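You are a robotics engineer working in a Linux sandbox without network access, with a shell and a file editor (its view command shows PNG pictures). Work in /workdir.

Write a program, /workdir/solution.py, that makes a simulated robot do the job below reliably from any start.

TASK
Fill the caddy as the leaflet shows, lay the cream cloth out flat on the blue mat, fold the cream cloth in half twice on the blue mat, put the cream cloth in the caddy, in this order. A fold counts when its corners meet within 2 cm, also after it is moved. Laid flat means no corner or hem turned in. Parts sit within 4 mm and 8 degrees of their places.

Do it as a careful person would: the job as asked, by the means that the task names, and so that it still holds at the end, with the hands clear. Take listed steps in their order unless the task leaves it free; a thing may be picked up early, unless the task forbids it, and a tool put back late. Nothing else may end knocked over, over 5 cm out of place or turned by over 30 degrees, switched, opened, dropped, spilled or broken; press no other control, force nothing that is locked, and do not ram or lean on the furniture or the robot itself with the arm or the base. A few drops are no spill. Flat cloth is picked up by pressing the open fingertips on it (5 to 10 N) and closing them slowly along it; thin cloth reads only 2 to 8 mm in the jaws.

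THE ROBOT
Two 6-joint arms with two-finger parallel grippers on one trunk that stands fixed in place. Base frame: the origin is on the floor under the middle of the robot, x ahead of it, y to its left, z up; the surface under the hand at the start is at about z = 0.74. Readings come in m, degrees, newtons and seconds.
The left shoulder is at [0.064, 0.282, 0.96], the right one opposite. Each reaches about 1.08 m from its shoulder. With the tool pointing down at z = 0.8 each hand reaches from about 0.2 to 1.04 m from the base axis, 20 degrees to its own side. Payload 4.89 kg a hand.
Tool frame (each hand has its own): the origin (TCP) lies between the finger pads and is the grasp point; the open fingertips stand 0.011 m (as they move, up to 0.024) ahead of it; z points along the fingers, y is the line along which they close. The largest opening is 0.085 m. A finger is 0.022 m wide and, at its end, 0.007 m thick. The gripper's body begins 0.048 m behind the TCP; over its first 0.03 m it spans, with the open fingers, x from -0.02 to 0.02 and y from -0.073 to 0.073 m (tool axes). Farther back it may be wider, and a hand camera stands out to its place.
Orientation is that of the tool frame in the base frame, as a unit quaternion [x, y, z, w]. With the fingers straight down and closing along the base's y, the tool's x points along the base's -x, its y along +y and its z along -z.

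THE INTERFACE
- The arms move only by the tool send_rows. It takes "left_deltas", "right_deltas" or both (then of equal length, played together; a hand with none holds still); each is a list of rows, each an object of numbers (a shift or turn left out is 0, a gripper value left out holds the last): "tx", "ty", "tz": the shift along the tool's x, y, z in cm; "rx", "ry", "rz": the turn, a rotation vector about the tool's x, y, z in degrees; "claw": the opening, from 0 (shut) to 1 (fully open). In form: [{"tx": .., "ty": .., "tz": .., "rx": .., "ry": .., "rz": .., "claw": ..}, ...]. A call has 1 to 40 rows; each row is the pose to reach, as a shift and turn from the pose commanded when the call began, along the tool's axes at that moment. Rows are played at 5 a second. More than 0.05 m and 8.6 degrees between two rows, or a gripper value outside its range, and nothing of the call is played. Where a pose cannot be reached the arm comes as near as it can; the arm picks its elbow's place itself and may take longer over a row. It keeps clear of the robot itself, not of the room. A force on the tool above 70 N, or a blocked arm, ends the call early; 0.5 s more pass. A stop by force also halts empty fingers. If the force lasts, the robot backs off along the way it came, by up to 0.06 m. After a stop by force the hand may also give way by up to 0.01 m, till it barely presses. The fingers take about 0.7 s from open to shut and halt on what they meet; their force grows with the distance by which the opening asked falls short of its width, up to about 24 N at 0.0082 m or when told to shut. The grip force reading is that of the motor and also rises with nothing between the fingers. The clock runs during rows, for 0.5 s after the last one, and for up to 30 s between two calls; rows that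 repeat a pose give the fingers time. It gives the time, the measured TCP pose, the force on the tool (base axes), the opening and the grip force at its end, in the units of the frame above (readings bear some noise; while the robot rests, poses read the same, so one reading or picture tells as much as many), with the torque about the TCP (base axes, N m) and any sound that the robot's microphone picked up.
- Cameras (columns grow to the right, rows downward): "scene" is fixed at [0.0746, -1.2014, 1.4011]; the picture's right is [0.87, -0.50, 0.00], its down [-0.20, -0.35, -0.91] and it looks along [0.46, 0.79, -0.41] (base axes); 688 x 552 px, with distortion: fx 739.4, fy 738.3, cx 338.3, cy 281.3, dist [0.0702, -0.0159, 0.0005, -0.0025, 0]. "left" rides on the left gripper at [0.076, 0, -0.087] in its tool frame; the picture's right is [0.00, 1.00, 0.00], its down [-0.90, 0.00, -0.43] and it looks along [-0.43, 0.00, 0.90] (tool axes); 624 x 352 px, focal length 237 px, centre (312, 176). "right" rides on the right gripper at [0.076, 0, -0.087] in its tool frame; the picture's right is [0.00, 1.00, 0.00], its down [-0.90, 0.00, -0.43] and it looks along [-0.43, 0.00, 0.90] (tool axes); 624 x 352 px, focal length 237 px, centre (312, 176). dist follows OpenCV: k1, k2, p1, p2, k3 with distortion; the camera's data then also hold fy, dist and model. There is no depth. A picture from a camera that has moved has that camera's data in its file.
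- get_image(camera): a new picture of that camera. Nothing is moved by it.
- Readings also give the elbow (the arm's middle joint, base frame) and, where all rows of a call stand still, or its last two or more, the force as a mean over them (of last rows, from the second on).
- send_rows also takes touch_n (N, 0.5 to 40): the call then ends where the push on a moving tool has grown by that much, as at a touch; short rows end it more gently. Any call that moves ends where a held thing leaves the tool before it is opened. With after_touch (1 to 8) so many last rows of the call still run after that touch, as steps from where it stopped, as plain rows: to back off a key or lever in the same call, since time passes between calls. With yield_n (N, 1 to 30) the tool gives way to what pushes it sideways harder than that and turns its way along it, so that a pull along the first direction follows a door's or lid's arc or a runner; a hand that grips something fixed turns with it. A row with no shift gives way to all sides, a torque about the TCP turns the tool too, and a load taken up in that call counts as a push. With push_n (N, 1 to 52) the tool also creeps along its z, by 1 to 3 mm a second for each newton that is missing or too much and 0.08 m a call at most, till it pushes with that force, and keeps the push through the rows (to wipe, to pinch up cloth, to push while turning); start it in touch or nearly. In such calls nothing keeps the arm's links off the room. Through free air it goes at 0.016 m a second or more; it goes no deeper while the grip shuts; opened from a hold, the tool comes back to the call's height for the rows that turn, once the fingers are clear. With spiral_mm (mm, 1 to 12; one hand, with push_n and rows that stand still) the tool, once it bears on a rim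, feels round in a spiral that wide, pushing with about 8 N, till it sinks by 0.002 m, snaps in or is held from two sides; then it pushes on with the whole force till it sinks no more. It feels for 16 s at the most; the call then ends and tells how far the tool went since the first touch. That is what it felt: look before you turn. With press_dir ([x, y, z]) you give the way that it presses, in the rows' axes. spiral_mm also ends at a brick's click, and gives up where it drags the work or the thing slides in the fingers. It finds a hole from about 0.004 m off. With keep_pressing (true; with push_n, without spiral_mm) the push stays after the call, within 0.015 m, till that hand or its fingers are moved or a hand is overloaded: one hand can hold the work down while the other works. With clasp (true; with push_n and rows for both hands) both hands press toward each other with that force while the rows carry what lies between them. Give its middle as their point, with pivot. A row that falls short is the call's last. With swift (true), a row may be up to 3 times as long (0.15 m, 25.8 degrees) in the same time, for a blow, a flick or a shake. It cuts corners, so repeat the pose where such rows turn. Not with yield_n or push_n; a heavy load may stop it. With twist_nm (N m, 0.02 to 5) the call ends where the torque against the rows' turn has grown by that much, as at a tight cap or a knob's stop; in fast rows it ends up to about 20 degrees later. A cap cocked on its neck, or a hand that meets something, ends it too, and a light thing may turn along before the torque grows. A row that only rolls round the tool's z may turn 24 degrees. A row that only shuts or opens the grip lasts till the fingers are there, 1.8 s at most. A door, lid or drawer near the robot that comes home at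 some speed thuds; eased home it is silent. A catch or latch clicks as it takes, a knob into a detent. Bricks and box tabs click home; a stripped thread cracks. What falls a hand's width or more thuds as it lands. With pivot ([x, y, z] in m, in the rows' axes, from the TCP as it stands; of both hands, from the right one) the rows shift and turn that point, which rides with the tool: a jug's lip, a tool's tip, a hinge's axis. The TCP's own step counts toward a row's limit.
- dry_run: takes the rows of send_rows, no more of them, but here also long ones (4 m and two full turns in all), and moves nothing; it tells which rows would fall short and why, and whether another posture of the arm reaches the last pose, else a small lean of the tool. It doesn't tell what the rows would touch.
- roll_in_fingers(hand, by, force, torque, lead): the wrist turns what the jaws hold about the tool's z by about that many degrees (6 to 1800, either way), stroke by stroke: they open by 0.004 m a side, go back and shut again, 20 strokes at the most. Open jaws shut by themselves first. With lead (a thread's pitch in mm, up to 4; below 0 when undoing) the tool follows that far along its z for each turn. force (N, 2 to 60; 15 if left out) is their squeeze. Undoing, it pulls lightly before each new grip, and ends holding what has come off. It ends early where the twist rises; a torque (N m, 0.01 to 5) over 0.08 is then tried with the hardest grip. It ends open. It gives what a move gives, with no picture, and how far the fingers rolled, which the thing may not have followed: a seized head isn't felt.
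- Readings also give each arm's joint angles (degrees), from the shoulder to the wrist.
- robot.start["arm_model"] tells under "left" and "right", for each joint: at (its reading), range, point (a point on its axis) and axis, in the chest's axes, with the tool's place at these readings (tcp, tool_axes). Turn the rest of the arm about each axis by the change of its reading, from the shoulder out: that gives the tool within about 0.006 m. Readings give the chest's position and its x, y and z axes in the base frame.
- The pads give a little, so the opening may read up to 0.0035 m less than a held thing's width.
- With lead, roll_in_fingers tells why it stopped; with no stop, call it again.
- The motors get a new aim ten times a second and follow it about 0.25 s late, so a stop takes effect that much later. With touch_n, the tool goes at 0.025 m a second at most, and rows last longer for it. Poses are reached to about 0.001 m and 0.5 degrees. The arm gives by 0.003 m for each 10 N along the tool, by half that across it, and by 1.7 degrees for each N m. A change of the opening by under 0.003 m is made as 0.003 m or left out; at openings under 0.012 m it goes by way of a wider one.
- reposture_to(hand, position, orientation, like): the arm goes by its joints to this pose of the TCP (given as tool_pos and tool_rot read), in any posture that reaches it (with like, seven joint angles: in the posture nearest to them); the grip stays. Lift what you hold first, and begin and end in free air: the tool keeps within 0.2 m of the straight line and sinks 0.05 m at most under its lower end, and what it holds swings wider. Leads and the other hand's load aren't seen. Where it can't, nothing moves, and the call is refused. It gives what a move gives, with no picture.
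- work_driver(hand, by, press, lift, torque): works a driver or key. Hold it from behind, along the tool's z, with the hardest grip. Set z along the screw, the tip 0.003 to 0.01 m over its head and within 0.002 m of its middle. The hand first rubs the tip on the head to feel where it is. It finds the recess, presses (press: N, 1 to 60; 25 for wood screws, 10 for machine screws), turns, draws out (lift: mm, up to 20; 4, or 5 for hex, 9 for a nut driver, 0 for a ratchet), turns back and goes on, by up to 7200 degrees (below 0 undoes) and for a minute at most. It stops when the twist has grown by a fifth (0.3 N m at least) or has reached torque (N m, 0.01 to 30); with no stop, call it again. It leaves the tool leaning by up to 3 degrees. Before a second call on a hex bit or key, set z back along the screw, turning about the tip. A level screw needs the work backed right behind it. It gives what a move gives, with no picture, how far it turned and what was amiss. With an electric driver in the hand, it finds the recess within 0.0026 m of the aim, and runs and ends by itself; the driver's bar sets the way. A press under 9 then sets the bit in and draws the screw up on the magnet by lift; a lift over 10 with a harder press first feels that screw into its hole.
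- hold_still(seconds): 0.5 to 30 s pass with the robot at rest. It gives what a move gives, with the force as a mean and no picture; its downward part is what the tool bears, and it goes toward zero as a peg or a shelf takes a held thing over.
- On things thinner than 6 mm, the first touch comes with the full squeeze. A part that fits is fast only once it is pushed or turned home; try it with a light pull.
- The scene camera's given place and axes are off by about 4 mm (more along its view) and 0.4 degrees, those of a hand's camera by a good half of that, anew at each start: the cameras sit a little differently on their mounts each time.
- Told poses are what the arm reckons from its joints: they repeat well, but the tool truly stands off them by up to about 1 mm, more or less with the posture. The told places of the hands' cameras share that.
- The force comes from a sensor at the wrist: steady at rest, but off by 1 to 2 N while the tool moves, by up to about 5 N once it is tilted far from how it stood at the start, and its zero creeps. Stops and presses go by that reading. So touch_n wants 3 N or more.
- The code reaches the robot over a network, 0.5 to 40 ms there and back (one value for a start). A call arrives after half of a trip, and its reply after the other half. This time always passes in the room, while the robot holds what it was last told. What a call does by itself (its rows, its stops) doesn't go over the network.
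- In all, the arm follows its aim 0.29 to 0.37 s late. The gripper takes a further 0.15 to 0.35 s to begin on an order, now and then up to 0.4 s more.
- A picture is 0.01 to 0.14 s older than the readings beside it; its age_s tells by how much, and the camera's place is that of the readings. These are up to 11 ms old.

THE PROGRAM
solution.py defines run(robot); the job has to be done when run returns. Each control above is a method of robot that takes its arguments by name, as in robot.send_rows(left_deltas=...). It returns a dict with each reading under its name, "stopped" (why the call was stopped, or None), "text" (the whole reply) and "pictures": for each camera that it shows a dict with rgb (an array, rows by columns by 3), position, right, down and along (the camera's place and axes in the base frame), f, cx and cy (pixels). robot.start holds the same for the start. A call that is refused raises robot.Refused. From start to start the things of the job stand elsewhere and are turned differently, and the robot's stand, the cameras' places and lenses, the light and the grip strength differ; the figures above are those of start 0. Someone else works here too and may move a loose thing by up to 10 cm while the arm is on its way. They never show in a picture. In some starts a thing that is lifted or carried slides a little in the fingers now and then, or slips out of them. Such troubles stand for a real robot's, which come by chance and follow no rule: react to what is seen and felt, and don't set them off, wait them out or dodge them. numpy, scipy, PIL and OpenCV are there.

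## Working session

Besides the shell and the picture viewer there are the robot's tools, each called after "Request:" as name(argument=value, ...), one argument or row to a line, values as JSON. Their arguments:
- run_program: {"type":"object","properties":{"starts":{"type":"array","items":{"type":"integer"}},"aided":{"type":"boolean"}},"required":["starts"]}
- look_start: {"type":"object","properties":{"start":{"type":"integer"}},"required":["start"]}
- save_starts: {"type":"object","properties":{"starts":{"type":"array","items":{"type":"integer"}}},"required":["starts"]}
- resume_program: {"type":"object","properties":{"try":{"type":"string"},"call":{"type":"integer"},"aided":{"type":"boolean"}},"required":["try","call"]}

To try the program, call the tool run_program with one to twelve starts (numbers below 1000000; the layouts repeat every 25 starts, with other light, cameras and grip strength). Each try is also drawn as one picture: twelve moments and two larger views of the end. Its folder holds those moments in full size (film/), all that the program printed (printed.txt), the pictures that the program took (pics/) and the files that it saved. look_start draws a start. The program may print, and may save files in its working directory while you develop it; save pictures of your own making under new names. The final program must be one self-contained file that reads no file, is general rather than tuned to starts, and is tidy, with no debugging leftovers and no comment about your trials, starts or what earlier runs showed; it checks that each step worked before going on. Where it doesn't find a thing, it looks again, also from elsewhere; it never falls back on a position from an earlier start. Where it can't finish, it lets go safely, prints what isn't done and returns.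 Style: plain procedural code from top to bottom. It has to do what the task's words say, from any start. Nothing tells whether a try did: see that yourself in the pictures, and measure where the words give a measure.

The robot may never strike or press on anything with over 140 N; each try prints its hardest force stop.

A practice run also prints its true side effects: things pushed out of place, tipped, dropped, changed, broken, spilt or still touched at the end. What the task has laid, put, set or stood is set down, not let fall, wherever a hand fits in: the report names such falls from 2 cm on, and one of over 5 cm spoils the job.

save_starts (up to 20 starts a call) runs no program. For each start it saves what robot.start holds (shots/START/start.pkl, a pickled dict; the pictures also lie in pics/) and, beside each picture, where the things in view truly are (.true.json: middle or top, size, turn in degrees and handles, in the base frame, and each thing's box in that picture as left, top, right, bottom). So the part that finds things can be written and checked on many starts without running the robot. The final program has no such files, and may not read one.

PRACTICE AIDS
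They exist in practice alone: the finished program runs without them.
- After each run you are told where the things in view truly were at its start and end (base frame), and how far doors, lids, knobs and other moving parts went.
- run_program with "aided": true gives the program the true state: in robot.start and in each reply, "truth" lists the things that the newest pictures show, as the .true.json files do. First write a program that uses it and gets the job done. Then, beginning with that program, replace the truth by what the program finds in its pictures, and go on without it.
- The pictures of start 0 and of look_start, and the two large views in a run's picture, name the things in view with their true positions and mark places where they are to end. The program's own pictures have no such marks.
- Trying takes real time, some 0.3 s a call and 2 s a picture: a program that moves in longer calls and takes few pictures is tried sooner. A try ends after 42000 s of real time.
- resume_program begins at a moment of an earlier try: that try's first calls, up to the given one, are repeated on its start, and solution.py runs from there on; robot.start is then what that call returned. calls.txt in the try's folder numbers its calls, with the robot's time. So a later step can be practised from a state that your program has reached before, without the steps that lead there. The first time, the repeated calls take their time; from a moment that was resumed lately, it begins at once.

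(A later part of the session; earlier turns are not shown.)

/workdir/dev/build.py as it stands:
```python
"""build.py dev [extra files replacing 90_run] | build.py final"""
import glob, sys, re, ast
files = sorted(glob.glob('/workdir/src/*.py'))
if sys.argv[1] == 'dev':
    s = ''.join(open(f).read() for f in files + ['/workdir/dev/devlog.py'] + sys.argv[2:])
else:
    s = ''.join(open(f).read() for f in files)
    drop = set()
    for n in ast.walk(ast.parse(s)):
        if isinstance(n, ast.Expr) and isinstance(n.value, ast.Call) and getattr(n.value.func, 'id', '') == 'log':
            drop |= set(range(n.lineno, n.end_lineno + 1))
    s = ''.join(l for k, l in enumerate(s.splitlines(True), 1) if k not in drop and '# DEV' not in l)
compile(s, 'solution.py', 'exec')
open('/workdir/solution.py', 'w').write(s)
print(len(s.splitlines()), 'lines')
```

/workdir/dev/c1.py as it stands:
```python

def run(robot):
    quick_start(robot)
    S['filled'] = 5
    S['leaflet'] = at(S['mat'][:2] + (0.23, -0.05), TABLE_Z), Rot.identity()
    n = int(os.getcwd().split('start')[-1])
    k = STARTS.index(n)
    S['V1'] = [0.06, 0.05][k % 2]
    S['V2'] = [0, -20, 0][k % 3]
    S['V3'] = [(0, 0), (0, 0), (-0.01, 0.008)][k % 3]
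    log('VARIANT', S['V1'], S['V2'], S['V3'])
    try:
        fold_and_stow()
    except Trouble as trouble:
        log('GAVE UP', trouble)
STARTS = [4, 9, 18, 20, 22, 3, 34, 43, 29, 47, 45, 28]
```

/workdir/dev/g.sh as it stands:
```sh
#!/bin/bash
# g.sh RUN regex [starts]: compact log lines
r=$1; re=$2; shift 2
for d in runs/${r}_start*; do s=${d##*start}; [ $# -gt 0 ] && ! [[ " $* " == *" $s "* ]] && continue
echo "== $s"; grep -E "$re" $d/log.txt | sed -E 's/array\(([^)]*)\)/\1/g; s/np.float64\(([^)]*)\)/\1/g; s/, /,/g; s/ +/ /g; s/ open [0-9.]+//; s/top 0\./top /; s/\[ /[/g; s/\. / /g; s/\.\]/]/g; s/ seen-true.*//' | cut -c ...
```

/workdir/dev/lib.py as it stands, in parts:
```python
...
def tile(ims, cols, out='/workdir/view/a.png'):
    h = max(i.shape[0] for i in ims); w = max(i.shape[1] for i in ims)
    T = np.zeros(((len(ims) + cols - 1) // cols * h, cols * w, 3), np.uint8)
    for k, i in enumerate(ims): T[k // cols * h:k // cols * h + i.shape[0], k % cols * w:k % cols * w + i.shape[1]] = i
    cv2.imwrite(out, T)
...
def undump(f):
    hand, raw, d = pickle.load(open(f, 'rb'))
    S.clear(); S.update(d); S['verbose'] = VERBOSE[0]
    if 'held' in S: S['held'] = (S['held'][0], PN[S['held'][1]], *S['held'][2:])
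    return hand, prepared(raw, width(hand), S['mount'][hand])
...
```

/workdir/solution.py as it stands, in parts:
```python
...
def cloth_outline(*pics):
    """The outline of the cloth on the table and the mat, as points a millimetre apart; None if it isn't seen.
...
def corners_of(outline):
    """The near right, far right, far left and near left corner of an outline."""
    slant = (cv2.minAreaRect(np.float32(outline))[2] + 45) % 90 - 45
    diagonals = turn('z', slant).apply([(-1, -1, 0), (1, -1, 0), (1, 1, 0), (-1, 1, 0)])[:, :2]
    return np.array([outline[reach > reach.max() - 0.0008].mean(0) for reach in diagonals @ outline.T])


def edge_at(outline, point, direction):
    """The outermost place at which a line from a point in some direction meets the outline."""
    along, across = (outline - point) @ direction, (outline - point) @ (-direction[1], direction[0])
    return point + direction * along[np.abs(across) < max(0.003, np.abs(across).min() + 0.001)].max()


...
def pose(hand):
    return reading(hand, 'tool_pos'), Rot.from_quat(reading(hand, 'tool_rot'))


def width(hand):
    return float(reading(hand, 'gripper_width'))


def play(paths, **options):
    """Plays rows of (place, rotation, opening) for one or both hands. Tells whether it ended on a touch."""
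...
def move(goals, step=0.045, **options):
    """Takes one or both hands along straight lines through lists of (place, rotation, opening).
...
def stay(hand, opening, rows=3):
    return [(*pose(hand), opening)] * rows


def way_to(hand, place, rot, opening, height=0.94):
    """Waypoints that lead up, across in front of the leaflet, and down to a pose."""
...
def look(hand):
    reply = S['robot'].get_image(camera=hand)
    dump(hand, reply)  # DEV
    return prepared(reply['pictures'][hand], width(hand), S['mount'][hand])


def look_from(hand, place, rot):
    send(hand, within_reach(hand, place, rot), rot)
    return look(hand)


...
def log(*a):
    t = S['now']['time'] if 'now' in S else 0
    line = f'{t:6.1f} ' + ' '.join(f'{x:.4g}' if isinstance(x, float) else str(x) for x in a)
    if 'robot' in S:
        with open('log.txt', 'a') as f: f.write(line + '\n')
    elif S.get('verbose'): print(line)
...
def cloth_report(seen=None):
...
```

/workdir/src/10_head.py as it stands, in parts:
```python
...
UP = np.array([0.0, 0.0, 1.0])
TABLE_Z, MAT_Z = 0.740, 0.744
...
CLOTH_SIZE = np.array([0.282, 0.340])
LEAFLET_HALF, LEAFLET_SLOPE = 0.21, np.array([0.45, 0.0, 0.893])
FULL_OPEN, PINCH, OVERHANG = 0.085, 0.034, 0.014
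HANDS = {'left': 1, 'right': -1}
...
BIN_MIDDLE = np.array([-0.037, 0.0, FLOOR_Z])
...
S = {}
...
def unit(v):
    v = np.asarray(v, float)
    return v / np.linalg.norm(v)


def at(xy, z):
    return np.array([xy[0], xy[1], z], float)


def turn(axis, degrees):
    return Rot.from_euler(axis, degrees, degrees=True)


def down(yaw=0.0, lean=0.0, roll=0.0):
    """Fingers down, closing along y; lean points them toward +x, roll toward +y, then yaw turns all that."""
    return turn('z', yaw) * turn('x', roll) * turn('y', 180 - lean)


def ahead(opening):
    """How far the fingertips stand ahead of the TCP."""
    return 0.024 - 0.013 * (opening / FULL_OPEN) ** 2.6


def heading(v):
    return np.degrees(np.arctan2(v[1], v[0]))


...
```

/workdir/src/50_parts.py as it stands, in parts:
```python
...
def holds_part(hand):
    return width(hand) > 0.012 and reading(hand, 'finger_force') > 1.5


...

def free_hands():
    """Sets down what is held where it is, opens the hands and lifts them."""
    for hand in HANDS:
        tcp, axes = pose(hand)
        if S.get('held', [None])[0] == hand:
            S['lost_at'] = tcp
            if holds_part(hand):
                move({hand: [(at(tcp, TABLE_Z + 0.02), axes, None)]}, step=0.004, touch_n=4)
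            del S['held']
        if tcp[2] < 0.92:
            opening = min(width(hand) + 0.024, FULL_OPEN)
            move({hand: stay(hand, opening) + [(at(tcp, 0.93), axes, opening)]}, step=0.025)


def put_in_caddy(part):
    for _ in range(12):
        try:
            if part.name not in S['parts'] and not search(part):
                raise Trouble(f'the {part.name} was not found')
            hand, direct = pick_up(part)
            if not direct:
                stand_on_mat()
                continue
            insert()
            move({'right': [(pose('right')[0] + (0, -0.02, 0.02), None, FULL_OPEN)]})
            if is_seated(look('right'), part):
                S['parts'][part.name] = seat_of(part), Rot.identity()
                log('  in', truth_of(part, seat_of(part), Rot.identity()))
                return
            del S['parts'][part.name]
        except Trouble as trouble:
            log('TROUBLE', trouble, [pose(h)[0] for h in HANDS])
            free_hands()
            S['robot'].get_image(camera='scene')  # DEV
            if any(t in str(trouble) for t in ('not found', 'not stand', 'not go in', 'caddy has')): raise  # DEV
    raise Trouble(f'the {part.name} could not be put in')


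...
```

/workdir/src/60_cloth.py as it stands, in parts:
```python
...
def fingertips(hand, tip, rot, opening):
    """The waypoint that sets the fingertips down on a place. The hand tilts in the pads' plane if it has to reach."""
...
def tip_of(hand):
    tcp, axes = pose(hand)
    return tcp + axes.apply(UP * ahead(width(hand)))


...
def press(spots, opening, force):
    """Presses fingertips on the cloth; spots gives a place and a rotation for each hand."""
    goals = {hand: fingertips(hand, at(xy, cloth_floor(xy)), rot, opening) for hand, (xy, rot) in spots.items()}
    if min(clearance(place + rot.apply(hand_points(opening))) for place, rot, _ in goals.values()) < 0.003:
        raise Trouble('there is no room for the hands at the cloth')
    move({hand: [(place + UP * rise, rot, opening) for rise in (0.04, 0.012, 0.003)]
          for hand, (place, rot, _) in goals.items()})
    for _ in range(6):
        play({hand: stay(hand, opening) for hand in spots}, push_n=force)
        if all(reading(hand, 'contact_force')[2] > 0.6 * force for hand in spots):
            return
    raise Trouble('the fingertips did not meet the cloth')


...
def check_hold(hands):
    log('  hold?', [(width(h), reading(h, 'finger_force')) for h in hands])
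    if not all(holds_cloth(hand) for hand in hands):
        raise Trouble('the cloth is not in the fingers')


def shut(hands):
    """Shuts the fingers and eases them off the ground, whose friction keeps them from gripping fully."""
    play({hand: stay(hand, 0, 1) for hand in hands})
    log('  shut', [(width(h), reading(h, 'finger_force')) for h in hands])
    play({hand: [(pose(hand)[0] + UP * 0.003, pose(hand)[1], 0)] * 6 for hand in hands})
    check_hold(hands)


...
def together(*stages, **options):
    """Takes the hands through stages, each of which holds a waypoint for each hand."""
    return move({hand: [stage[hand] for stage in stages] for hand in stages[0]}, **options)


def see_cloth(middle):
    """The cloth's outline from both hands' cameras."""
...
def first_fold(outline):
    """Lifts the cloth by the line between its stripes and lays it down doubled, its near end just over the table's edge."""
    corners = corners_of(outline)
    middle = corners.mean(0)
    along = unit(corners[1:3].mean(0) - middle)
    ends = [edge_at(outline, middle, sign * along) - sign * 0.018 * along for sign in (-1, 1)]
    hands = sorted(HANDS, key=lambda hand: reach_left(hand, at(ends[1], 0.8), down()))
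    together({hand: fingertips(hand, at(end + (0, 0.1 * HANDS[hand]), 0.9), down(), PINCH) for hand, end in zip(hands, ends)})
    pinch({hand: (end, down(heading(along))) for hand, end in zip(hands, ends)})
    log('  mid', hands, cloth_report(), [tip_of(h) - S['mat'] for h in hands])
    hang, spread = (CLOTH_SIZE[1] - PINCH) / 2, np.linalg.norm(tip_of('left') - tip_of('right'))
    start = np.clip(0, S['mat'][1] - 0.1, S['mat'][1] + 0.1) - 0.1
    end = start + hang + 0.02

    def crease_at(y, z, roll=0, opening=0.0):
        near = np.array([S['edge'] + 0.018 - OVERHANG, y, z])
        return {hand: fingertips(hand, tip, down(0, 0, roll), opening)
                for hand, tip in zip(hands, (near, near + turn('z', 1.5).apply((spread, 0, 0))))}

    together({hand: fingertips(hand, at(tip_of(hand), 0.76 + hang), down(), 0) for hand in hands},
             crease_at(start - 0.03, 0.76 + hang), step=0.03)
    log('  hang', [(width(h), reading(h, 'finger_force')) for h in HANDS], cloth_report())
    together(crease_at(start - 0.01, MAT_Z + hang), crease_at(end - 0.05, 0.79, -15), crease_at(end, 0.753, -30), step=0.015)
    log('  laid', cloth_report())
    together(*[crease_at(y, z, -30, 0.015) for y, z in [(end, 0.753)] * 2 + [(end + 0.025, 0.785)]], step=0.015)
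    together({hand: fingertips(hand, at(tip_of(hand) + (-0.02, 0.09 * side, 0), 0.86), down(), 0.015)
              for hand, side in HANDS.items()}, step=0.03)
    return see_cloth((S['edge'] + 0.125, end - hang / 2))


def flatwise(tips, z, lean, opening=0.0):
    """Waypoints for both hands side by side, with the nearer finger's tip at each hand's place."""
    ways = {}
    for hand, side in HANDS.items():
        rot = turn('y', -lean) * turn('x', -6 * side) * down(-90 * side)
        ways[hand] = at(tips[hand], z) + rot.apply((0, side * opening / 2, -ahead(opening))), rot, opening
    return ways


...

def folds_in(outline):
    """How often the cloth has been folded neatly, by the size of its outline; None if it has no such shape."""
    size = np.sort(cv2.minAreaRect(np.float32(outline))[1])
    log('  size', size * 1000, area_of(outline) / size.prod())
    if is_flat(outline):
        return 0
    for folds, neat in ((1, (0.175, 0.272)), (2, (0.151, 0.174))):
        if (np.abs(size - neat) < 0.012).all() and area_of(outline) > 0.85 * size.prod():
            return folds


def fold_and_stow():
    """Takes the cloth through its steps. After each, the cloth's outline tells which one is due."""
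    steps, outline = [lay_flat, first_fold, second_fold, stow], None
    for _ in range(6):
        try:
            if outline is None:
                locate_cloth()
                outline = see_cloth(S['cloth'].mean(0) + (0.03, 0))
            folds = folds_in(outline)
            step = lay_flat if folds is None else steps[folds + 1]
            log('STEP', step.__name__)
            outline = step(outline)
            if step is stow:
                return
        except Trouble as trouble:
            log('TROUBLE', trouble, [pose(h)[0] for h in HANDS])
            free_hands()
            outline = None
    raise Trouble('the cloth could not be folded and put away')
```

View /workdir/view/a.png

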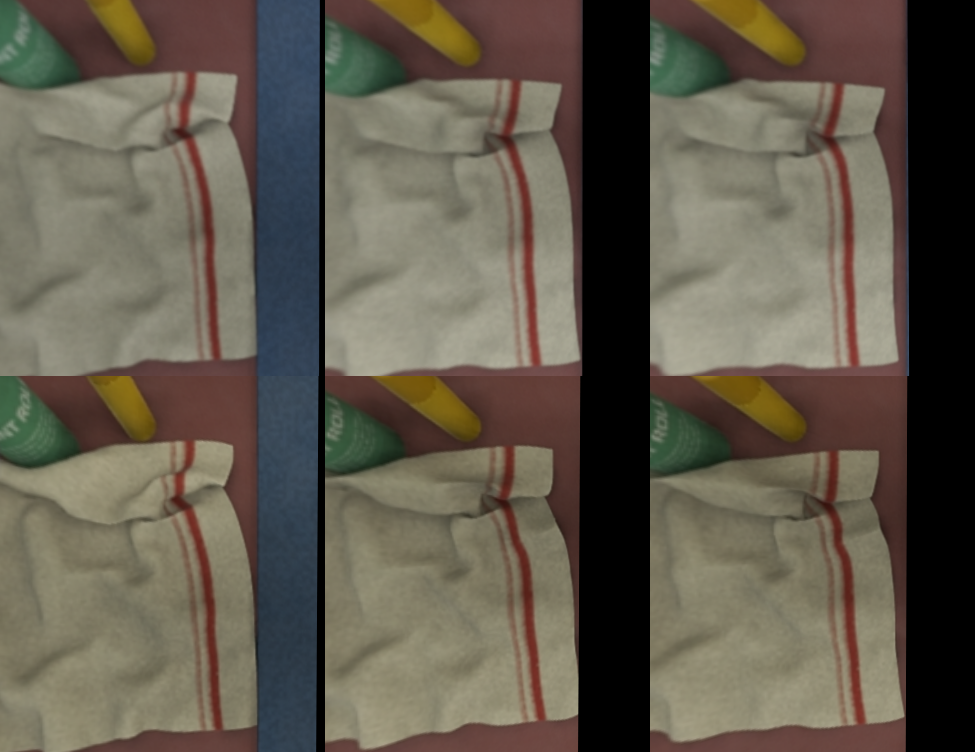

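```bash
cd /workdir; cp src/60_cloth.py dev/60_cloth_v3.py; python3 - <<'EOF'
p='/workdir/src/60_cloth.py'; s=open(p).read()
# press: fingers first
s=s.replace('''    move({hand: [(place + UP * rise, rot, opening) for rise in (0.04, 0.012, 0.003)]
          for hand, (place, rot, _) in goals.items()})
''','''    together({hand: (place + UP * 0.06, rot, opening) for hand, (place, rot, _) in goals.items()})
    play({hand: stay(hand, opening, 2) for hand in spots})
    move({hand: [(place + UP * rise, rot, opening) for rise in (0.012, 0.003)] for hand, (place, rot, _) in goals.items()})
''')
s=s.replace("start = np.clip(0, S['mat'][1] - 0.1, S['mat'][1] + 0.1) - 0.1","start = min(-0.1 - 0.6 * max(S['mat'][0] - 0.7, 0), S['mat'][1])")
a=s.index('def flatwise('); b=s.index('def folds_in(')
s=s[:a]+'''def flatwise(tips, z, lean, opening=0.0, yaw=0.0):
    """Waypoints that put the nearer finger's tip of one hand, or of the left and the right one, at their places."""
    ways = {}
    for (hand, tip), side in zip(tips.items(), (1, -1)):
        rot = turn('z', yaw) * turn('y', -lean) * turn('x', -6 * side * (len(tips) - 1)) * down(-90 * side)
        ways[hand] = at(tip, z) + rot.apply((0, side * opening / 2, -ahead(opening))), rot, opening
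    return ways


def scoop(ys):
    """Takes the cloth's overhanging end by its faces, at a y for each hand. Gives the places of the fingertips."""
    def end_at(x, apart=0.0):
        return {hand: np.array([S['edge'] + x, y + apart * HANDS[hand]]) for hand, y in ys.items()}

    together(flatwise(end_at(-0.05, 0.04), 0.84, 20, 0.07), *[flatwise(end_at(-0.03), z, SCOOP_LEAN, 0.07) for z in (0.76, 0.714)])
    together(*[flatwise(end_at(-0.003), 0.714, SCOOP_LEAN, 0.07)] * 2, step=0.012)
    if len(ys) == 1: look('right')  # DEV
    together(*[flatwise(end_at(x), z, SCOOP_LEAN, opening) for x, z, opening in
               [(-0.003, 0.732, 0.055), (-0.003, 0.748, 0.04)]
               + [(0.008, 0.749, opening) for opening in (0.04, 0.03, 0.02, 0.01, 0.006, 0.006, 0.006)]], step=0.008)
    play({hand: stay(hand, 0, 1) for hand in ys})
    log('  scooped', cloth_report())
    check_hold(ys)
    return end_at(0.008)


def second_fold(outline):
    """Turns the doubled cloth's overhanging end over onto its far end."""
    near, far = corners_of(outline)[:2]
    crease = edge_at(outline, near + (0.03, 0.08), np.array([0, 1.0]))
    grips = scoop({'left': crease[1] - 0.018, 'right': near[1] + 0.017})

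    def turned_over(degrees, far):
        along = unit(far - near)
        fold, sweep = far - along * (CLOTH_SIZE[0] / 2 + 0.004), np.radians(degrees)
        tips = {hand: tip + along * ((fold - tip) @ along) * (1 - np.cos(sweep)) for hand, tip in grips.items()}
        return flatwise(tips, 0.749 + 0.004 * degrees / 180 + 0.09 * np.sin(sweep), SCOOP_LEAN - 67 * degrees / 180)

    together(*[turned_over(degrees, far) for degrees in range(15, 151, 15)], step=0.02)
    seen = cloth_outline(look('right'))
    if seen is not None:
        far = seen[np.argmax(seen @ (1, -1) - (np.linalg.norm(seen - far, axis=1) > 0.03))]
    together(turned_over(165, far), turned_over(180, far), step=0.01)
    slip_off(HANDS)
    return see_cloth(far + (-0.07, 0.085))


def slip_off(hands, way=(1, 0, 0)):
    """Opens the fingers a little and draws them off the cloth's end."""
    shifts = [UP * 0.002] * 3 + [np.multiply(way, 0.02) + UP * rise for rise in (0.03, 0.07)]
    move({hand: [(pose(hand)[0] + shift, None, 0.015) for shift in shifts] for hand in hands}, step=0.015)


# ---------------------------------------------------------------- putting the cloth in the caddy

def turn_to_edge(outline):
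    """Lifts the folded cloth by its crease and lays it down the other way up, its corners just over the table's edge."""
    corners, gap = corners_of(outline), S['V1']
    ys = {'left': corners[3, 1] - 0.016, 'right': corners[0, 1] + 0.016}
    crease, end = ({hand: edge_at(outline, np.array([corners[:, 0].mean(), y]), np.array([sign, 0]))
                    for hand, y in ys.items()} for sign in (-1, 1))
    press({hand: (crease[hand] + (gap / 2 - 0.006, 0), rot) for hand, (_, rot, _) in flatwise(crease, 0, 3).items()}, gap, 7)
    play({hand: [(pose(hand)[0] + ((gap - opening) / 2, 0, 0), pose(hand)[1], opening)
                 for opening in np.r_[np.linspace(gap, 0.014, 6)[1:], 0.014, 0.014]] for hand in HANDS}, push_n=7)
    play({hand: stay(hand, 0.014, 3) for hand in HANDS}, push_n=2.5)
    shut(HANDS)
    look('right')  # DEV
    log('  gathered', cloth_report())
    free = {hand: end[hand][0] - (crease[hand][0] + gap - 0.006) for hand in HANDS}
    hang, shift = max(free.values()), np.clip(0.06, S['mat'][1] - 0.1, S['mat'][1] + 0.12) - corners[:, 1].mean()

    def crease_at(short, z, lean):
        return flatwise({hand: (S['edge'] - OVERHANG + free[hand] - short, y + shift) for hand, y in ys.items()}, z, lean)

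    together(flatwise({hand: tip_of(hand)[:2] + (0.03, 0) for hand in HANDS}, 0.765 + hang, 0),
             crease_at(hang, 0.765 + hang, 0), step=0.02)
    log('  hang', free, cloth_report())
    together(crease_at(hang - 0.005, 0.725 + hang, 0), crease_at(0.04, 0.785, -15), crease_at(0, 0.753, -30), step=0.01)
    look('right')  # DEV
    log('  laid', cloth_report())
    slip_off(HANDS)
    return see_cloth((S['edge'] + 0.07, corners[:, 1].mean() + shift))


def stow(outline):
    """Takes the folded cloth by all its layers, next to its corners, and lays it in the caddy's bin."""
    outline = turn_to_edge(outline)
    inset = S['V2']
    side = corners_of(outline)[0, 1]
    move({'left': way_to('left', np.array([0.56, side + 0.42, 0.98]), down(), FULL_OPEN)})
    grip = scoop({'right': side + inset})['right']
    place, rot = S['caddy']
    middle, yaw = place + rot.apply(BIN_MIDDLE), heading(rot.apply((0, 1, 0)))

    def over_bin(y, z, lean):
        return flatwise({'right': middle + rot.apply((0.08 - inset, y, 0))}, z, lean, yaw=yaw)

    if S['V3']:
        pivot = np.array([0.09, 0.08 - inset, 0])
        together(*[flatwise({'right': at(grip, 0) + pivot - turn('z', angle).apply(pivot * (1 + angle / 250))},
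                            0.76 + angle / 9000, SCOOP_LEAN, yaw=angle) for angle in range(0, 91, 15)], step=0.015)
        log('  turned', cloth_report())
        together(over_bin(0.17, 0.81, 35), over_bin(0.10, 0.81, 30), over_bin(0.03, 0.79, 30), step=0.015)
    else:
        together(flatwise({'right': grip + (0.02, 0)}, 0.82, 20), flatwise({'right': grip + (0.05, 0)}, 0.935, 0), step=0.02)
        together(over_bin(0.09, 0.935, 0), step=0.025)
        look('right')  # DEV
        together(over_bin(0.08, 0.87, 0), over_bin(0.02, 0.80, 15), step=0.015)
    log('  over', width('right'), cloth_report())
    together(over_bin(-0.02, 0.77, 30), over_bin(-0.045, 0.753, 30), step=0.012)
    log('  laid', width('right'), cloth_report())
    slip_off(['right'], rot.apply((0, -1, 0)))
    look_from('right', middle + (0.02, 0, 0.17), down(0, -20))
    log('  END', cloth_report())


'''+s[b:]
open(p,'w').write(s)
p='/workdir/src/10_head.py'; s=open(p).read()
s=s.replace("FULL_OPEN, PINCH, OVERHANG = 0.085, 0.034, 0.014","FULL_OPEN, PINCH, OVERHANG, SCOOP_LEAN = 0.085, 0.034, 0.014, 42")
open(p,'w').write(s)

p='/workdir/src/50_parts.py'; s=open(p).read()
a=s.index('def free_hands('); b=s.index('def put_in_caddy(')
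s=s[:a]+'''def free_hands():
    """Sets down what is held where it is, opens the hands and lifts them apart."""
    if 'held' in S:
        hand = S['held'][0]
        S['lost_at'] = pose(hand)[0]
        if holds_part(hand):
            move({hand: [(at(pose(hand)[0], TABLE_Z + 0.02), None, None)]}, step=0.004, touch_n=4)
        del S['held']
    low = {hand: (pose(hand)[0], min(width(hand) + 0.024, FULL_OPEN)) for hand in HANDS if pose(hand)[0][2] < 0.92}
    if low:
        apart = 0.08 * (len(low) - 1)
        move({hand: stay(hand, opening) + [(at(tcp + (0, share * apart * HANDS[hand], 0), z), None, opening)
                                           for share, z in ((0.1, tcp[2] + 0.02), (1, 0.93))]
              for hand, (tcp, opening) in low.items()}, step=0.025)


'''+s[b:]
open(p,'w').write(s)
p='/workdir/dev/c1.py'; s=open(p).read()
s=s.replace("[0.06, 0.05][k % 2]","[0.05, 0.05, 0.04, 0.04, 0.06, 0.06][k % 6]").replace("[0, -20, 0][k % 3]","[0.04, 0.06][k // 6]").replace("[(0, 0), (0, 0), (-0.01, 0.008)][k % 3]","k % 2")
s=s.replace("[4, 9, 18, 20, 22, 3, 34, 43, 29, 47, 45, 28]","[4, 9, 18, 20, 22, 54, 34, 43, 29, 47, 45, 59]")
open(p,'w').write(s)
p='/workdir/src/60_cloth.py'; s=open(p).read()
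s=s.replace("            free_hands()\n            outline = None","            free_hands()\n            if step is stow: raise  # DEV\n            outline = None")
open(p,'w').write(s)
EOF
python3 dev/build.py dev dev/c1.py; python3 -m pyflakes solution.py 2>&1 | head
```

```text
1518 lines
python3.13: No module named pyflakes
```

Request:
run_program(
  starts=[4,9,18,20,22,54,34,43,29,47,45,59],
  aided=true,
)

```text
start 4: the program ran to its end; ended at 201 s after 101 calls; force stops 0; side effects: none; picture: runs/055_start4/film.png
truly, at the start (base frame, m): blue starch bottle middle [0.716, 0.271, 0.803], turned 68.0 degrees; yellow stain stick middle [0.926, 0.381, 0.786], turned 6.0 degrees; round clothes brush middle [0.797, 0.227, 0.793], turned 91.0 degrees; green lint roll middle [0.858, 0.297, 0.79], turned -24.0 degrees; orange stopper middle [0.736, 0.377, 0.752], turned -155.0 degrees; cream cloth middle [0.567, 0.287, 0.739], its own corners [[0.445, 0.455, 0.701], [0.443, 0.12, 0.715], [0.709, 0.124, 0.745], [0.696, 0.456, 0.741]], 94% lying open; blue mat top [0.675, -0.055, 0.744], turned -90.0 degrees; caddy top [0.623, -0.425, 0.744], turned -90.0 degrees; caddy middle [0.66, -0.425, 0.772], turned -90.0 degrees
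truly, at the end (base frame, m): blue starch bottle middle [0.716, 0.271, 0.803], turned 68.0 degrees; yellow stain stick middle [0.926, 0.381, 0.786], turned 6.0 degrees; round clothes brush middle [0.797, 0.227, 0.793], turned 91.0 degrees; green lint roll middle [0.858, 0.297, 0.79], turned -24.0 degrees; orange stopper middle [0.736, 0.377, 0.752], turned -155.0 degrees; cream cloth middle [0.634, -0.396, 0.759], its own corners [[0.627, -0.278, 0.769], [0.674, -0.489, 0.756], [0.693, -0.499, 0.748], [0.676, -0.506, 0.75]], 27% lying open; blue mat top [0.675, -0.055, 0.744], turned -90.0 degrees; caddy top [0.623, -0.425, 0.744], turned -90.0 degrees; caddy middle [0.66, -0.425, 0.772], turned -90.0 degrees

start 9: the program ran to its end; ended at 190 s after 99 calls; force stops 0; side effects: none; picture: runs/055_start9/film.png
truly, at the start (base frame, m): blue starch bottle middle [0.924, 0.105, 0.803], turned -161.0 degrees; yellow stain stick middle [0.784, 0.079, 0.786], turned 73.0 degrees; round clothes brush middle [0.828, 0.219, 0.793], turned -81.0 degrees; green lint roll middle [0.817, 0.144, 0.79], turned 40.0 degrees; orange stopper middle [0.915, 0.241, 0.752], turned -5.0 degrees; cream cloth middle [0.639, 0.214, 0.74], its own corners [[0.511, 0.404, 0.741], [0.489, 0.065, 0.719], [0.758, 0.03, 0.745], [0.791, 0.369, 0.741]], 100% lying open; blue mat top [0.725, -0.155, 0.744], turned -90.0 degrees; caddy top [0.673, -0.525, 0.744], turned -90.0 degrees
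truly, at the end (base frame, m): blue starch bottle middle [0.924, 0.105, 0.803], turned -161.0 degrees; yellow stain stick middle [0.784, 0.079, 0.786], turned 72.0 degrees; round clothes brush middle [0.828, 0.219, 0.793], turned -81.0 degrees; green lint roll middle [0.817, 0.144, 0.79], turned 40.0 degrees; orange stopper middle [0.915, 0.241, 0.752], turned -5.0 degrees; cream cloth middle [0.671, -0.488, 0.759], its own corners [[0.756, -0.37, 0.799], [0.703, -0.589, 0.758], [0.717, -0.596, 0.761], [0.699, -0.61, 0.757]], 29% lying open; blue mat top [0.725, -0.155, 0.744], turned -90.0 degrees; caddy top [0.673, -0.525, 0.744], turned -90.0 degrees; caddy middle [0.71, -0.525, 0.772], turned -90.0 degrees

start 18: the program ran to its end; ended at 177 s after 93 calls; force stops 0; side effects: pressing cloth on the floor; picture: runs/055_start18/film.png
truly, at the start (base frame, m): blue starch bottle middle [0.941, 0.138, 0.803], turned 56.0 degrees; yellow stain stick middle [0.891, 0.354, 0.786], turned -137.0 degrees; round clothes brush middle [0.9, 0.267, 0.793], turned 124.0 degrees; green lint roll middle [0.96, 0.354, 0.79], turned 3.0 degrees; orange stopper middle [0.848, 0.174, 0.752], turned -172.0 degrees; cream cloth middle [0.667, 0.247, 0.739], its own corners [[0.544, 0.43, 0.715], [0.547, 0.09, 0.698], [0.795, 0.07, 0.745], [0.809, 0.411, 0.741]], 96% lying open; blue mat top [0.775, -0.105, 0.744], turned -90.0 degrees; caddy top [0.723, -0.475, 0.744], turned -90.0 degrees
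truly, at the end (base frame, m): blue starch bottle middle [0.941, 0.138, 0.803], turned 56.0 degrees; yellow stain stick middle [0.891, 0.354, 0.786], turned -137.0 degrees; round clothes brush middle [0.9, 0.267, 0.793], turned 124.0 degrees; green lint roll middle [0.96, 0.354, 0.79], turned 3.0 degrees; orange stopper middle [0.848, 0.174, 0.752], turned -172.0 degrees; cream cloth middle [0.5, -0.091, 0.014], its own corners [[0.638, -0.103, 0.001], [0.475, -0.03, 0.002], [0.426, -0.209, 0.001], [0.441, -0.004, 0.001]], 30% lying open; blue mat top [0.775, -0.105, 0.744], turned -90.0 degrees; caddy top [0.723, -0.475, 0.744], turned -90.0 degrees; caddy middle [0.76, -0.475, 0.772], turned -90.0 degrees

start 20: the program ran to its end; ended at 201 s after 100 calls; force stops 0; side effects: none; picture: runs/055_start20/film.png
truly, at the start (base frame, m): blue starch bottle middle [0.93, 0.282, 0.803], turned 66.0 degrees; yellow stain stick middle [0.836, 0.348, 0.786], turned -12.0 degrees; round clothes brush middle [1.017, 0.3, 0.793], turned 179.0 degrees; green lint roll middle [0.861, 0.459, 0.79], turned 57.0 degrees; orange stopper middle [0.775, 0.333, 0.752], turned 77.0 degrees; cream cloth middle [0.623, 0.387, 0.74], its own corners [[0.493, 0.566, 0.716], [0.491, 0.226, 0.713], [0.757, 0.215, 0.745], [0.761, 0.555, 0.741]], 100% lying open; blue mat top [0.725, 0.045, 0.744], turned -90.0 degrees; caddy top [0.673, -0.325, 0.744], turned -90.0 degrees; caddy middle [0.71, -0.325, 0.772], turned -90.0 degrees
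truly, at the end (base frame, m): blue starch bottle middle [0.93, 0.282, 0.803], turned 66.0 degrees; round clothes brush middle [1.017, 0.3, 0.793], turned 179.0 degrees; orange stopper middle [0.775, 0.333, 0.752], turned 77.0 degrees; cream cloth middle [0.684, -0.271, 0.759], its own corners [[0.684, -0.176, 0.742], [0.619, -0.197, 0.778], [0.738, -0.4, 0.746], [0.73, -0.41, 0.764]], 31% lying open; blue mat top [0.725, 0.045, 0.744], turned -90.0 degrees; caddy top [0.673, -0.325, 0.744], turned -90.0 degrees; caddy middle [0.71, -0.325, 0.772], turned -90.0 degrees

start 22: the program ran to its end; ended at 192 s after 100 calls; force stops 0; side effects: none; picture: runs/055_start22/film.png
truly, at the start (base frame, m): blue starch bottle middle [0.719, 0.116, 0.803], turned -119.0 degrees; yellow stain stick middle [0.725, 0.19, 0.786], turned -103.0 degrees; round clothes brush middle [0.732, 0.266, 0.793], turned 7.0 degrees; green lint roll middle [0.911, 0.003, 0.79], turned 108.0 degrees; orange stopper middle [0.818, 0.143, 0.752], turned -146.0 degrees; cream cloth middle [0.53, 0.192, 0.74], its own corners [[0.394, 0.366, 0.717], [0.391, 0.026, 0.73], [0.669, 0.022, 0.745], [0.664, 0.364, 0.741]], 100% lying open; blue mat top [0.625, -0.155, 0.744], turned -90.0 degrees; caddy top [0.573, -0.525, 0.744], turned -90.0 degrees; caddy middle [0.61, -0.525, 0.772], turned -90.0 degrees
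truly, at the end (base frame, m): blue starch bottle middle [0.719, 0.116, 0.803], turned -119.0 degrees; yellow stain stick middle [0.725, 0.19, 0.786], turned -103.0 degrees; round clothes brush middle [0.732, 0.266, 0.793], turned 7.0 degrees; green lint roll middle [0.911, 0.003, 0.79], turned 108.0 degrees; orange stopper middle [0.818, 0.143, 0.752], turned -146.0 degrees; cream cloth middle [0.588, -0.525, 0.759], its own corners [[0.661, -0.54, 0.746], [0.625, -0.587, 0.756], [0.646, -0.567, 0.746], [0.643, -0.571, 0.746]], 19% lying open; blue mat top [0.625, -0.155, 0.744], turned -90.0 degrees; caddy top [0.573, -0.525, 0.744], turned -90.0 degrees; caddy middle [0.61, -0.525, 0.772], turned -90.0 degrees; leaflet middle [0.933, -0.306, 0.873], turned -102.0 degrees

start 54: the program ran to its end; ended at 183 s after 98 calls; force stops 0; side effects: none; picture: runs/055_start54/film.png
truly, at the start (base frame, m): blue starch bottle middle [0.716, 0.271, 0.803], turned 68.0 degrees; yellow stain stick middle [0.926, 0.381, 0.786], turned 6.0 degrees; round clothes brush middle [0.797, 0.227, 0.793], turned 91.0 degrees; green lint roll middle [0.858, 0.297, 0.79], turned -24.0 degrees; orange stopper middle [0.736, 0.377, 0.752], turned -155.0 degrees; cream cloth middle [0.567, 0.287, 0.739], its own corners [[0.445, 0.455, 0.701], [0.443, 0.12, 0.715], [0.709, 0.124, 0.745], [0.696, 0.456, 0.741]], 94% lying open; blue mat top [0.675, -0.055, 0.744], turned -90.0 degrees; caddy top [0.623, -0.425, 0.744], turned -90.0 degrees; caddy middle [0.66, -0.425, 0.772], turned -90.0 degrees
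truly, at the end (base frame, m): blue starch bottle middle [0.716, 0.271, 0.803], turned 68.0 degrees; yellow stain stick middle [0.926, 0.381, 0.786], turned 6.0 degrees; round clothes brush middle [0.797, 0.227, 0.793], turned 91.0 degrees; green lint roll middle [0.858, 0.297, 0.79], turned -24.0 degrees; orange stopper middle [0.736, 0.377, 0.752], turned -155.0 degrees; cream cloth middle [0.634, -0.314, 0.763], its own corners [[0.579, -0.282, 0.751], [0.584, -0.249, 0.745], [0.541, -0.294, 0.741], [0.65, -0.487, 0.746]], 37% lying open; blue mat top [0.675, -0.055, 0.744], turned -90.0 degrees; caddy top [0.623, -0.425, 0.744], turned -90.0 degrees; caddy middle [0.66, -0.425, 0.772], turned -90.0 degrees

start 34: the program ran to its end; ended at 194 s after 101 calls; force stops 0; side effects: none; picture: runs/055_start34/film.png
truly, at the start (base frame, m): blue starch bottle middle [0.924, 0.105, 0.803], turned -161.0 degrees; yellow stain stick middle [0.784, 0.079, 0.786], turned 73.0 degrees; round clothes brush middle [0.828, 0.219, 0.793], turned -81.0 degrees; green lint roll middle [0.817, 0.144, 0.79], turned 40.0 degrees; orange stopper middle [0.915, 0.241, 0.752], turned -5.0 degrees; cream cloth middle [0.639, 0.214, 0.74], its own corners [[0.511, 0.404, 0.741], [0.489, 0.065, 0.719], [0.758, 0.03, 0.745], [0.791, 0.369, 0.741]], 100% lying open; blue mat top [0.725, -0.155, 0.744], turned -90.0 degrees; caddy top [0.673, -0.525, 0.744], turned -90.0 degrees
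truly, at the end (base frame, m): blue starch bottle middle [0.924, 0.105, 0.803], turned -161.0 degrees; yellow stain stick middle [0.784, 0.079, 0.786], turned 72.0 degrees; round clothes brush middle [0.828, 0.219, 0.793], turned -81.0 degrees; green lint roll middle [0.817, 0.144, 0.79], turned 40.0 degrees; orange stopper middle [0.915, 0.241, 0.752], turned -5.0 degrees; cream cloth middle [0.657, -0.497, 0.758], its own corners [[0.611, -0.4, 0.748], [0.708, -0.592, 0.751], [0.712, -0.605, 0.746], [0.698, -0.598, 0.749]], 25% lying open; blue mat top [0.725, -0.155, 0.744], turned -90.0 degrees; caddy top [0.673, -0.525, 0.744], turned -90.0 degrees; caddy middle [0.71, -0.525, 0.772], turned -90.0 degrees

start 43: the program ran to its end; ended at 189 s after 97 calls; force stops 0; side effects: none; picture: runs/055_start43/film.png
truly, at the start (base frame, m): blue starch bottle middle [0.941, 0.137, 0.803], turned 56.0 degrees; yellow stain stick middle [0.891, 0.354, 0.786], turned -137.0 degrees; round clothes brush middle [0.9, 0.267, 0.793], turned 124.0 degrees; green lint roll middle [0.96, 0.353, 0.79], turned 3.0 degrees; orange stopper middle [0.848, 0.174, 0.752], turned -172.0 degrees; cream cloth middle [0.668, 0.247, 0.739], its own corners [[0.544, 0.43, 0.715], [0.547, 0.09, 0.698], [0.795, 0.07, 0.745], [0.809, 0.411, 0.741]], 96% lying open; blue mat top [0.775, -0.105, 0.744], turned -90.0 degrees; caddy top [0.723, -0.475, 0.744], turned -90.0 degrees
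truly, at the end (base frame, m): blue starch bottle middle [0.941, 0.137, 0.803], turned 56.0 degrees; yellow stain stick middle [0.891, 0.354, 0.786], turned -137.0 degrees; round clothes brush middle [0.9, 0.267, 0.793], turned 124.0 degrees; green lint roll middle [0.96, 0.353, 0.79], turned 3.0 degrees; orange stopper middle [0.848, 0.174, 0.752], turned -172.0 degrees; cream cloth middle [0.658, 0.106, 0.757], its own corners [[0.637, 0.051, 0.745], [0.635, 0.063, 0.745], [0.617, 0.081, 0.745], [0.609, 0.086, 0.745]], 17% lying open; blue mat top [0.775, -0.105, 0.744], turned -90.0 degrees; caddy top [0.723, -0.475, 0.744], turned -90.0 degrees

start 29: the program ran to its end; ended at 187 s after 101 calls; force stops 0; side effects: none; picture: runs/055_start29/film.png
truly, at the start (base frame, m): blue starch bottle middle [0.716, 0.271, 0.803], turned 68.0 degrees; yellow stain stick middle [0.926, 0.381, 0.786], turned 6.0 degrees; round clothes brush middle [0.797, 0.227, 0.793], turned 91.0 degrees; green lint roll middle [0.858, 0.297, 0.79], turned -24.0 degrees; orange stopper middle [0.736, 0.377, 0.752], turned -155.0 degrees; cream cloth middle [0.567, 0.287, 0.739], its own corners [[0.445, 0.455, 0.701], [0.443, 0.12, 0.715], [0.709, 0.124, 0.745], [0.696, 0.456, 0.741]], 94% lying open; blue mat top [0.675, -0.055, 0.744], turned -90.0 degrees; caddy top [0.623, -0.425, 0.744], turned -90.0 degrees; caddy middle [0.66, -0.425, 0.772], turned -90.0 degrees
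truly, at the end (base frame, m): blue starch bottle middle [0.716, 0.271, 0.803], turned 68.0 degrees; yellow stain stick middle [0.926, 0.381, 0.786], turned 6.0 degrees; round clothes brush middle [0.797, 0.227, 0.793], turned 91.0 degrees; green lint roll middle [0.858, 0.297, 0.79], turned -24.0 degrees; orange stopper middle [0.736, 0.377, 0.752], turned -155.0 degrees; cream cloth middle [0.6, -0.326, 0.762], its own corners [[0.638, -0.294, 0.744], [0.573, -0.139, 0.745], [0.517, -0.271, 0.743], [0.675, -0.512, 0.746]], 51% lying open; blue mat top [0.675, -0.055, 0.744], turned -90.0 degrees; caddy top [0.623, -0.425, 0.744], turned -90.0 degrees; caddy middle [0.66, -0.425, 0.772], turned -90.0 degrees

start 47: the program ran to its end; ended at 187 s after 98 calls; force stops 0; side effects: none; picture: runs/055_start47/film.png
truly, at the start (base frame, m): blue starch bottle middle [0.719, 0.116, 0.803], turned -119.0 degrees; yellow stain stick middle [0.725, 0.19, 0.786], turned -103.0 degrees; round clothes brush middle [0.732, 0.266, 0.793], turned 7.0 degrees; green lint roll middle [0.911, 0.003, 0.79], turned 108.0 degrees; orange stopper middle [0.818, 0.143, 0.752], turned -146.0 degrees; cream cloth middle [0.53, 0.192, 0.74], its own corners [[0.394, 0.366, 0.717], [0.391, 0.026, 0.73], [0.669, 0.022, 0.745], [0.664, 0.364, 0.741]], 100% lying open; blue mat top [0.625, -0.155, 0.744], turned -90.0 degrees; caddy top [0.573, -0.525, 0.744], turned -90.0 degrees; caddy middle [0.61, -0.525, 0.772], turned -90.0 degrees; leaflet middle [0.933, -0.306, 0.873], turned -102.0 degrees
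truly, at the end (base frame, m): blue starch bottle middle [0.719, 0.116, 0.803], turned -119.0 degrees; yellow stain stick middle [0.725, 0.19, 0.786], turned -103.0 degrees; round clothes brush middle [0.732, 0.266, 0.793], turned 7.0 degrees; green lint roll middle [0.911, 0.003, 0.79], turned 108.0 degrees; orange stopper middle [0.818, 0.143, 0.752], turned -146.0 degrees; cream cloth middle [0.571, -0.517, 0.759], its own corners [[0.551, -0.372, 0.757], [0.616, -0.55, 0.746], [0.603, -0.548, 0.746], [0.631, -0.611, 0.746]], 26% lying open; blue mat top [0.625, -0.155, 0.744], turned -90.0 degrees; caddy top [0.573, -0.525, 0.744], turned -90.0 degrees; caddy middle [0.61, -0.525, 0.772], turned -90.0 degrees; leaflet middle [0.933, -0.306, 0.873], turned -102.0 degrees

start 45: the program ran to its end; ended at 186 s after 101 calls; force stops 0; side effects: none; picture: runs/055_start45/film.png
truly, at the start (base frame, m): blue starch bottle middle [0.93, 0.282, 0.803], turned 66.0 degrees; yellow stain stick middle [0.836, 0.348, 0.786], turned -12.0 degrees; round clothes brush middle [1.017, 0.3, 0.793], turned 179.0 degrees; green lint roll middle [0.861, 0.459, 0.79], turned 57.0 degrees; orange stopper middle [0.775, 0.333, 0.752], turned 77.0 degrees; cream cloth middle [0.623, 0.387, 0.74], its own corners [[0.493, 0.566, 0.716], [0.491, 0.226, 0.713], [0.757, 0.215, 0.745], [0.761, 0.555, 0.741]], 100% lying open; blue mat top [0.725, 0.045, 0.744], turned -90.0 degrees; caddy top [0.673, -0.325, 0.744], turned -90.0 degrees
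truly, at the end (base frame, m): blue starch bottle middle [0.93, 0.282, 0.803], turned 66.0 degrees; yellow stain stick middle [0.836, 0.348, 0.786], turned -12.0 degrees; round clothes brush middle [1.017, 0.3, 0.793], turned 179.0 degrees; green lint roll middle [0.861, 0.459, 0.79], turned 57.0 degrees; orange stopper middle [0.775, 0.333, 0.752], turned 77.0 degrees; cream cloth middle [0.682, -0.305, 0.756], its own corners [[0.671, -0.192, 0.777], [0.745, -0.379, 0.749], [0.755, -0.352, 0.746], [0.749, -0.372, 0.746]], 29% lying open; blue mat top [0.725, 0.045, 0.744], turned -90.0 degrees; caddy top [0.673, -0.325, 0.744], turned -90.0 degrees; caddy middle [0.71, -0.325, 0.772], turned -90.0 degrees

start 59: the program ran to its end; ended at 190 s after 98 calls; force stops 0; side effects: none; picture: runs/055_start59/film.png
truly, at the start (base frame, m): blue starch bottle middle [0.924, 0.105, 0.803], turned -161.0 degrees; yellow stain stick middle [0.784, 0.079, 0.786], turned 73.0 degrees; round clothes brush middle [0.828, 0.219, 0.793], turned -81.0 degrees; green lint roll middle [0.817, 0.144, 0.79], turned 40.0 degrees; orange stopper middle [0.915, 0.241, 0.752], turned -5.0 degrees; cream cloth middle [0.639, 0.214, 0.74], its own corners [[0.511, 0.404, 0.741], [0.489, 0.065, 0.719], [0.758, 0.03, 0.745], [0.791, 0.369, 0.741]], 100% lying open; blue mat top [0.725, -0.155, 0.744], turned -90.0 degrees; caddy top [0.673, -0.525, 0.744], turned -90.0 degrees; caddy middle [0.71, -0.525, 0.772], turned -90.0 degrees
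truly, at the end (base frame, m): blue starch bottle middle [0.924, 0.105, 0.803], turned -161.0 degrees; yellow stain stick middle [0.784, 0.079, 0.786], turned 72.0 degrees; round clothes brush middle [0.828, 0.219, 0.793], turned -81.0 degrees; green lint roll middle [0.817, 0.144, 0.79], turned 40.0 degrees; orange stopper middle [0.915, 0.241, 0.752], turned -5.0 degrees; cream cloth middle [0.658, -0.476, 0.755], its own corners [[0.745, -0.382, 0.747], [0.71, -0.395, 0.741], [0.731, -0.567, 0.746], [0.719, -0.592, 0.746]], 36% lying open; blue mat top [0.725, -0.155, 0.744], turned -90.0 degrees; caddy top [0.673, -0.525, 0.744], turned -90.0 degrees; caddy middle [0.71, -0.525, 0.772], turned -90.0 degrees
```

```bash
cd /workdir; for s in 4 9 22 54 29 45; do echo "== $s $(grep VARIANT runs/055_start$s/log.txt | cut -c8-)"; sed -n '/STEP stow/,$p' runs/055_start$s/log.txt | grep -E "hold|gathered|hang|laid|cloth 0|scooped|SETTLED|TROUBLE" | head -7 | sed -E 's/array\(([^)]*)\)/\1/g; s/np.float64\(([0-9.]{5})[^)]*\)/\1/g; s/, /,/g; s/ +/ /g; s/ open [0-9.]+//; s/ seen-true.*//' | cut -c1-150; done; grep -h "size" runs/055_*/log.txt | wc -l;  W=120 dev/g.sh 055 'cloth 0.02' | awk '/==/{printf "%s ", $2; n=0; next} n==0{print $NF; n=1}' | tr '\n' ';'
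```

```text
== 4 VARIANT 0.05 0.04 0
 145.7 hold? [(0.0065,14.3),(0.0029,33.8)]
 145.7 gathered at [39,-10,3] [[-2,3,1],[10,-4,-2],[0,1,-2],[-6,-1,2]] top 0.776 SPREAD 17
 150.1 hang {'left': 0.107,'right': 0.104} at [-224,36,19] [[3,5,9],[-2,-12,-4],[-7,8,-17],[6,1,12]] top 0.896 SPREAD 33
 154.6 laid at [-225,32,-10] [[8,6,6],[-7,-14,-3],[-13,4,-12],[12,3,7]] top 0.777 SPREAD 31
 161.1 cloth 0.02005 at [-226,34,-13] [[6,7,7],[-8,-12,-3],[-11,5,-14],[12,2,10]] top 0.766 SPREAD 33
 182.5 scooped at [-213,36,8] [[-1,8,11],[-4,-10,1],[5,2,-3],[-1,-1,-11]] top 0.771 SPREAD 23
 182.5 hold? [(0.0065,3.9)]
== 9 VARIANT 0.05 0.04 1
 140.7 hold? [(0.0031,42.9),(0.0031,42.7)]
 140.7 gathered at [42,24,3] [[-6,4,1],[11,1,-2],[2,2,-2],[-6,-6,3]] top 0.777 SPREAD 19
 145.0 hang {'left': 0.103,'right': 0.102} at [-220,38,17] [[4,4,8],[-7,-6,-6],[-11,8,-15],[13,-5,14]] top 0.891 SPREAD 40
 149.2 laid at [-223,41,-13] [[1,4,6],[-10,-6,-4],[-20,9,-11],[31,-6,10]] top 0.777 SPREAD 57
 155.4 cloth 0.01931 at [-222,40,-13] [[0,4,5],[-11,-6,-5],[-20,7,-12],[30,-6,10]] top 0.761 SPREAD 56
 171.8 scooped at [-206,42,10] [[-8,7,9],[-4,-6,4],[-1,6,0],[13,-7,-14]] top 0.772 SPREAD 34
 171.8 hold? [(0.0025,42.9)]
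== 22 VARIANT 0.06 0.04 0
 142.4 hold? [(0.0032,28.9),(0.0036,29.4)]
 142.4 gathered at [42,25,3] [[2,5,2],[10,-2,-2],[-3,1,-2],[-8,-5,1]] top 0.776 SPREAD 18
 146.5 hang {'left': 0.095,'right': 0.092} at [-219,42,17] [[4,7,3],[-8,-1,-11],[-9,-1,-2],[14,-4,10]] top 0.887 SPREAD 31
 150.8 laid at [-214,50,-14] [[-3,18,9],[-14,-3,-15],[-16,-1,-7],[32,-13,11]] top 0.776 SPREAD 54
 157.1 cloth 0.01738 at [-217,53,-21] [[-4,18,9],[-14,-1,-16],[-15,-1,-12],[33,-15,18]] top 0.765 SPREAD 60
 173.9 scooped at [-206,53,2] [[-7,15,16],[-7,-1,-5],[-10,1,-5],[23,-16,-5]] top 0.772 SPREAD 48
 173.9 hold? [(0.0036,29.1)]
== 54 VARIANT 0.06 0.04 1
 133.8 hold? [(0.0087,29.8),(0.0105,31.5)]
 133.8 gathered at [40,-21,3] [[-5,3,1],[9,-1,-2],[2,4,-2],[-5,-5,3]] top 0.779 SPREAD 15
 138.2 hang {'left': 0.086,'right': 0.094} at [-220,30,25] [[7,5,8],[-8,-10,-6],[-7,4,-9],[8,0,9]] top 0.89 SPREAD 25
 142.4 laid at [-206,28,-12] [[22,8,9],[-16,-14,4],[-28,7,-21],[23,-2,9]] top 0.782 SPREAD 60
 148.8 cloth 0.02009 at [-198,18,-6] [[16,9,3],[-4,-14,4],[-30,4,-12],[17,1,3]] top 0.768 SPREAD 49
 165.6 scooped at [-193,22,0] [[10,5,-3],[-9,-16,-3],[-13,16,8],[12,-4,-2]] top 0.77 SPREAD 34
 165.6 hold? [(0.0015,31.3)]
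== 29 VARIANT 0.04 0.06 0
 136.9 hold? [(0.0048,19.2),(0.0097,30.1)]
 136.9 gathered at [42,-20,3] [[-1,6,1],[6,-1,-2],[-1,-2,-2],[-6,-1,2]] top 0.771 SPREAD 13
 141.3 hang {'left': 0.114,'right': 0.111} at [-229,38,21] [[10,2,4],[-1,2,-13],[-21,0,1],[13,-4,9]] top 0.897 SPREAD 35
 145.9 laid at [-220,45,-12] [[1,-2,7],[-16,4,-13],[-15,7,-3],[30,-9,9]] top 0.773 SPREAD 53
 152.3 cloth 0.0201 at [-220,45,-14] [[0,-2,7],[-15,5,-15],[-15,7,-4],[30,-9,11]] top 0.761 SPREAD 54
 169.1 scooped at [-214,47,6] [[-8,-2,2],[-6,4,-8],[-8,8,16],[21,-11,-9]] top 0.782 SPREAD 43
 169.1 hold? [(0.0088,26.)]
== 45 VARIANT 0.06 0.06 0
 137.3 hold? [(0.0028,40.4),(0.0028,40.)]
 137.3 gathered at [42,-136,3] [[-4,2,1],[12,0,-2],[0,1,-2],[-7,-4,2]] top 0.781 SPREAD 20
 141.7 hang {'left': 0.096,'right': 0.092} at [-219,-67,14] [[-2,0,14],[9,4,-17],[-9,1,-17],[2,-5,20]] top 0.891 SPREAD 39
 145.9 laid at [-224,-68,-20] [[7,1,15],[-4,2,-21],[-12,1,-11],[11,-5,17]] top 0.78 SPREAD 41
 152.2 cloth 0.01815 at [-224,-68,-23] [[5,2,16],[-4,1,-22],[-11,1,-13],[11,-3,20]] top 0.763 SPREAD 45
 168.8 scooped at [-217,-65,0] [[9,5,12],[-10,0,-10],[-3,1,1],[4,-7,-3]] top 0.779 SPREAD 29
 168.8 hold? [(0.0028,40.2)]
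47
18 20 13;22 11;29 10;34 11;4 14;43 15;45 12;47 9;54 14;59 12;9 10;
```

```bash
cd /workdir; python3 - <<'EOF'
exec(open('/workdir/dev/lib.py').read())
ims=[]
for s in (4,22,29):
    fs=sorted(glob.glob(f'/workdir/runs/055_start{s}/d*turn_to_edge*'))
    n=int(fs[-1].split('/')[-1][1:4])
    for f in fs+glob.glob(f'/workdir/runs/055_start{s}/d{n+2:03d}*'):
        hand,p=undump(f); ims.append(p['rgb'][20:330,110:520,::-1].astype(np.uint8).copy())
tile(ims,3)
EOF
```

```text
(no output)
```

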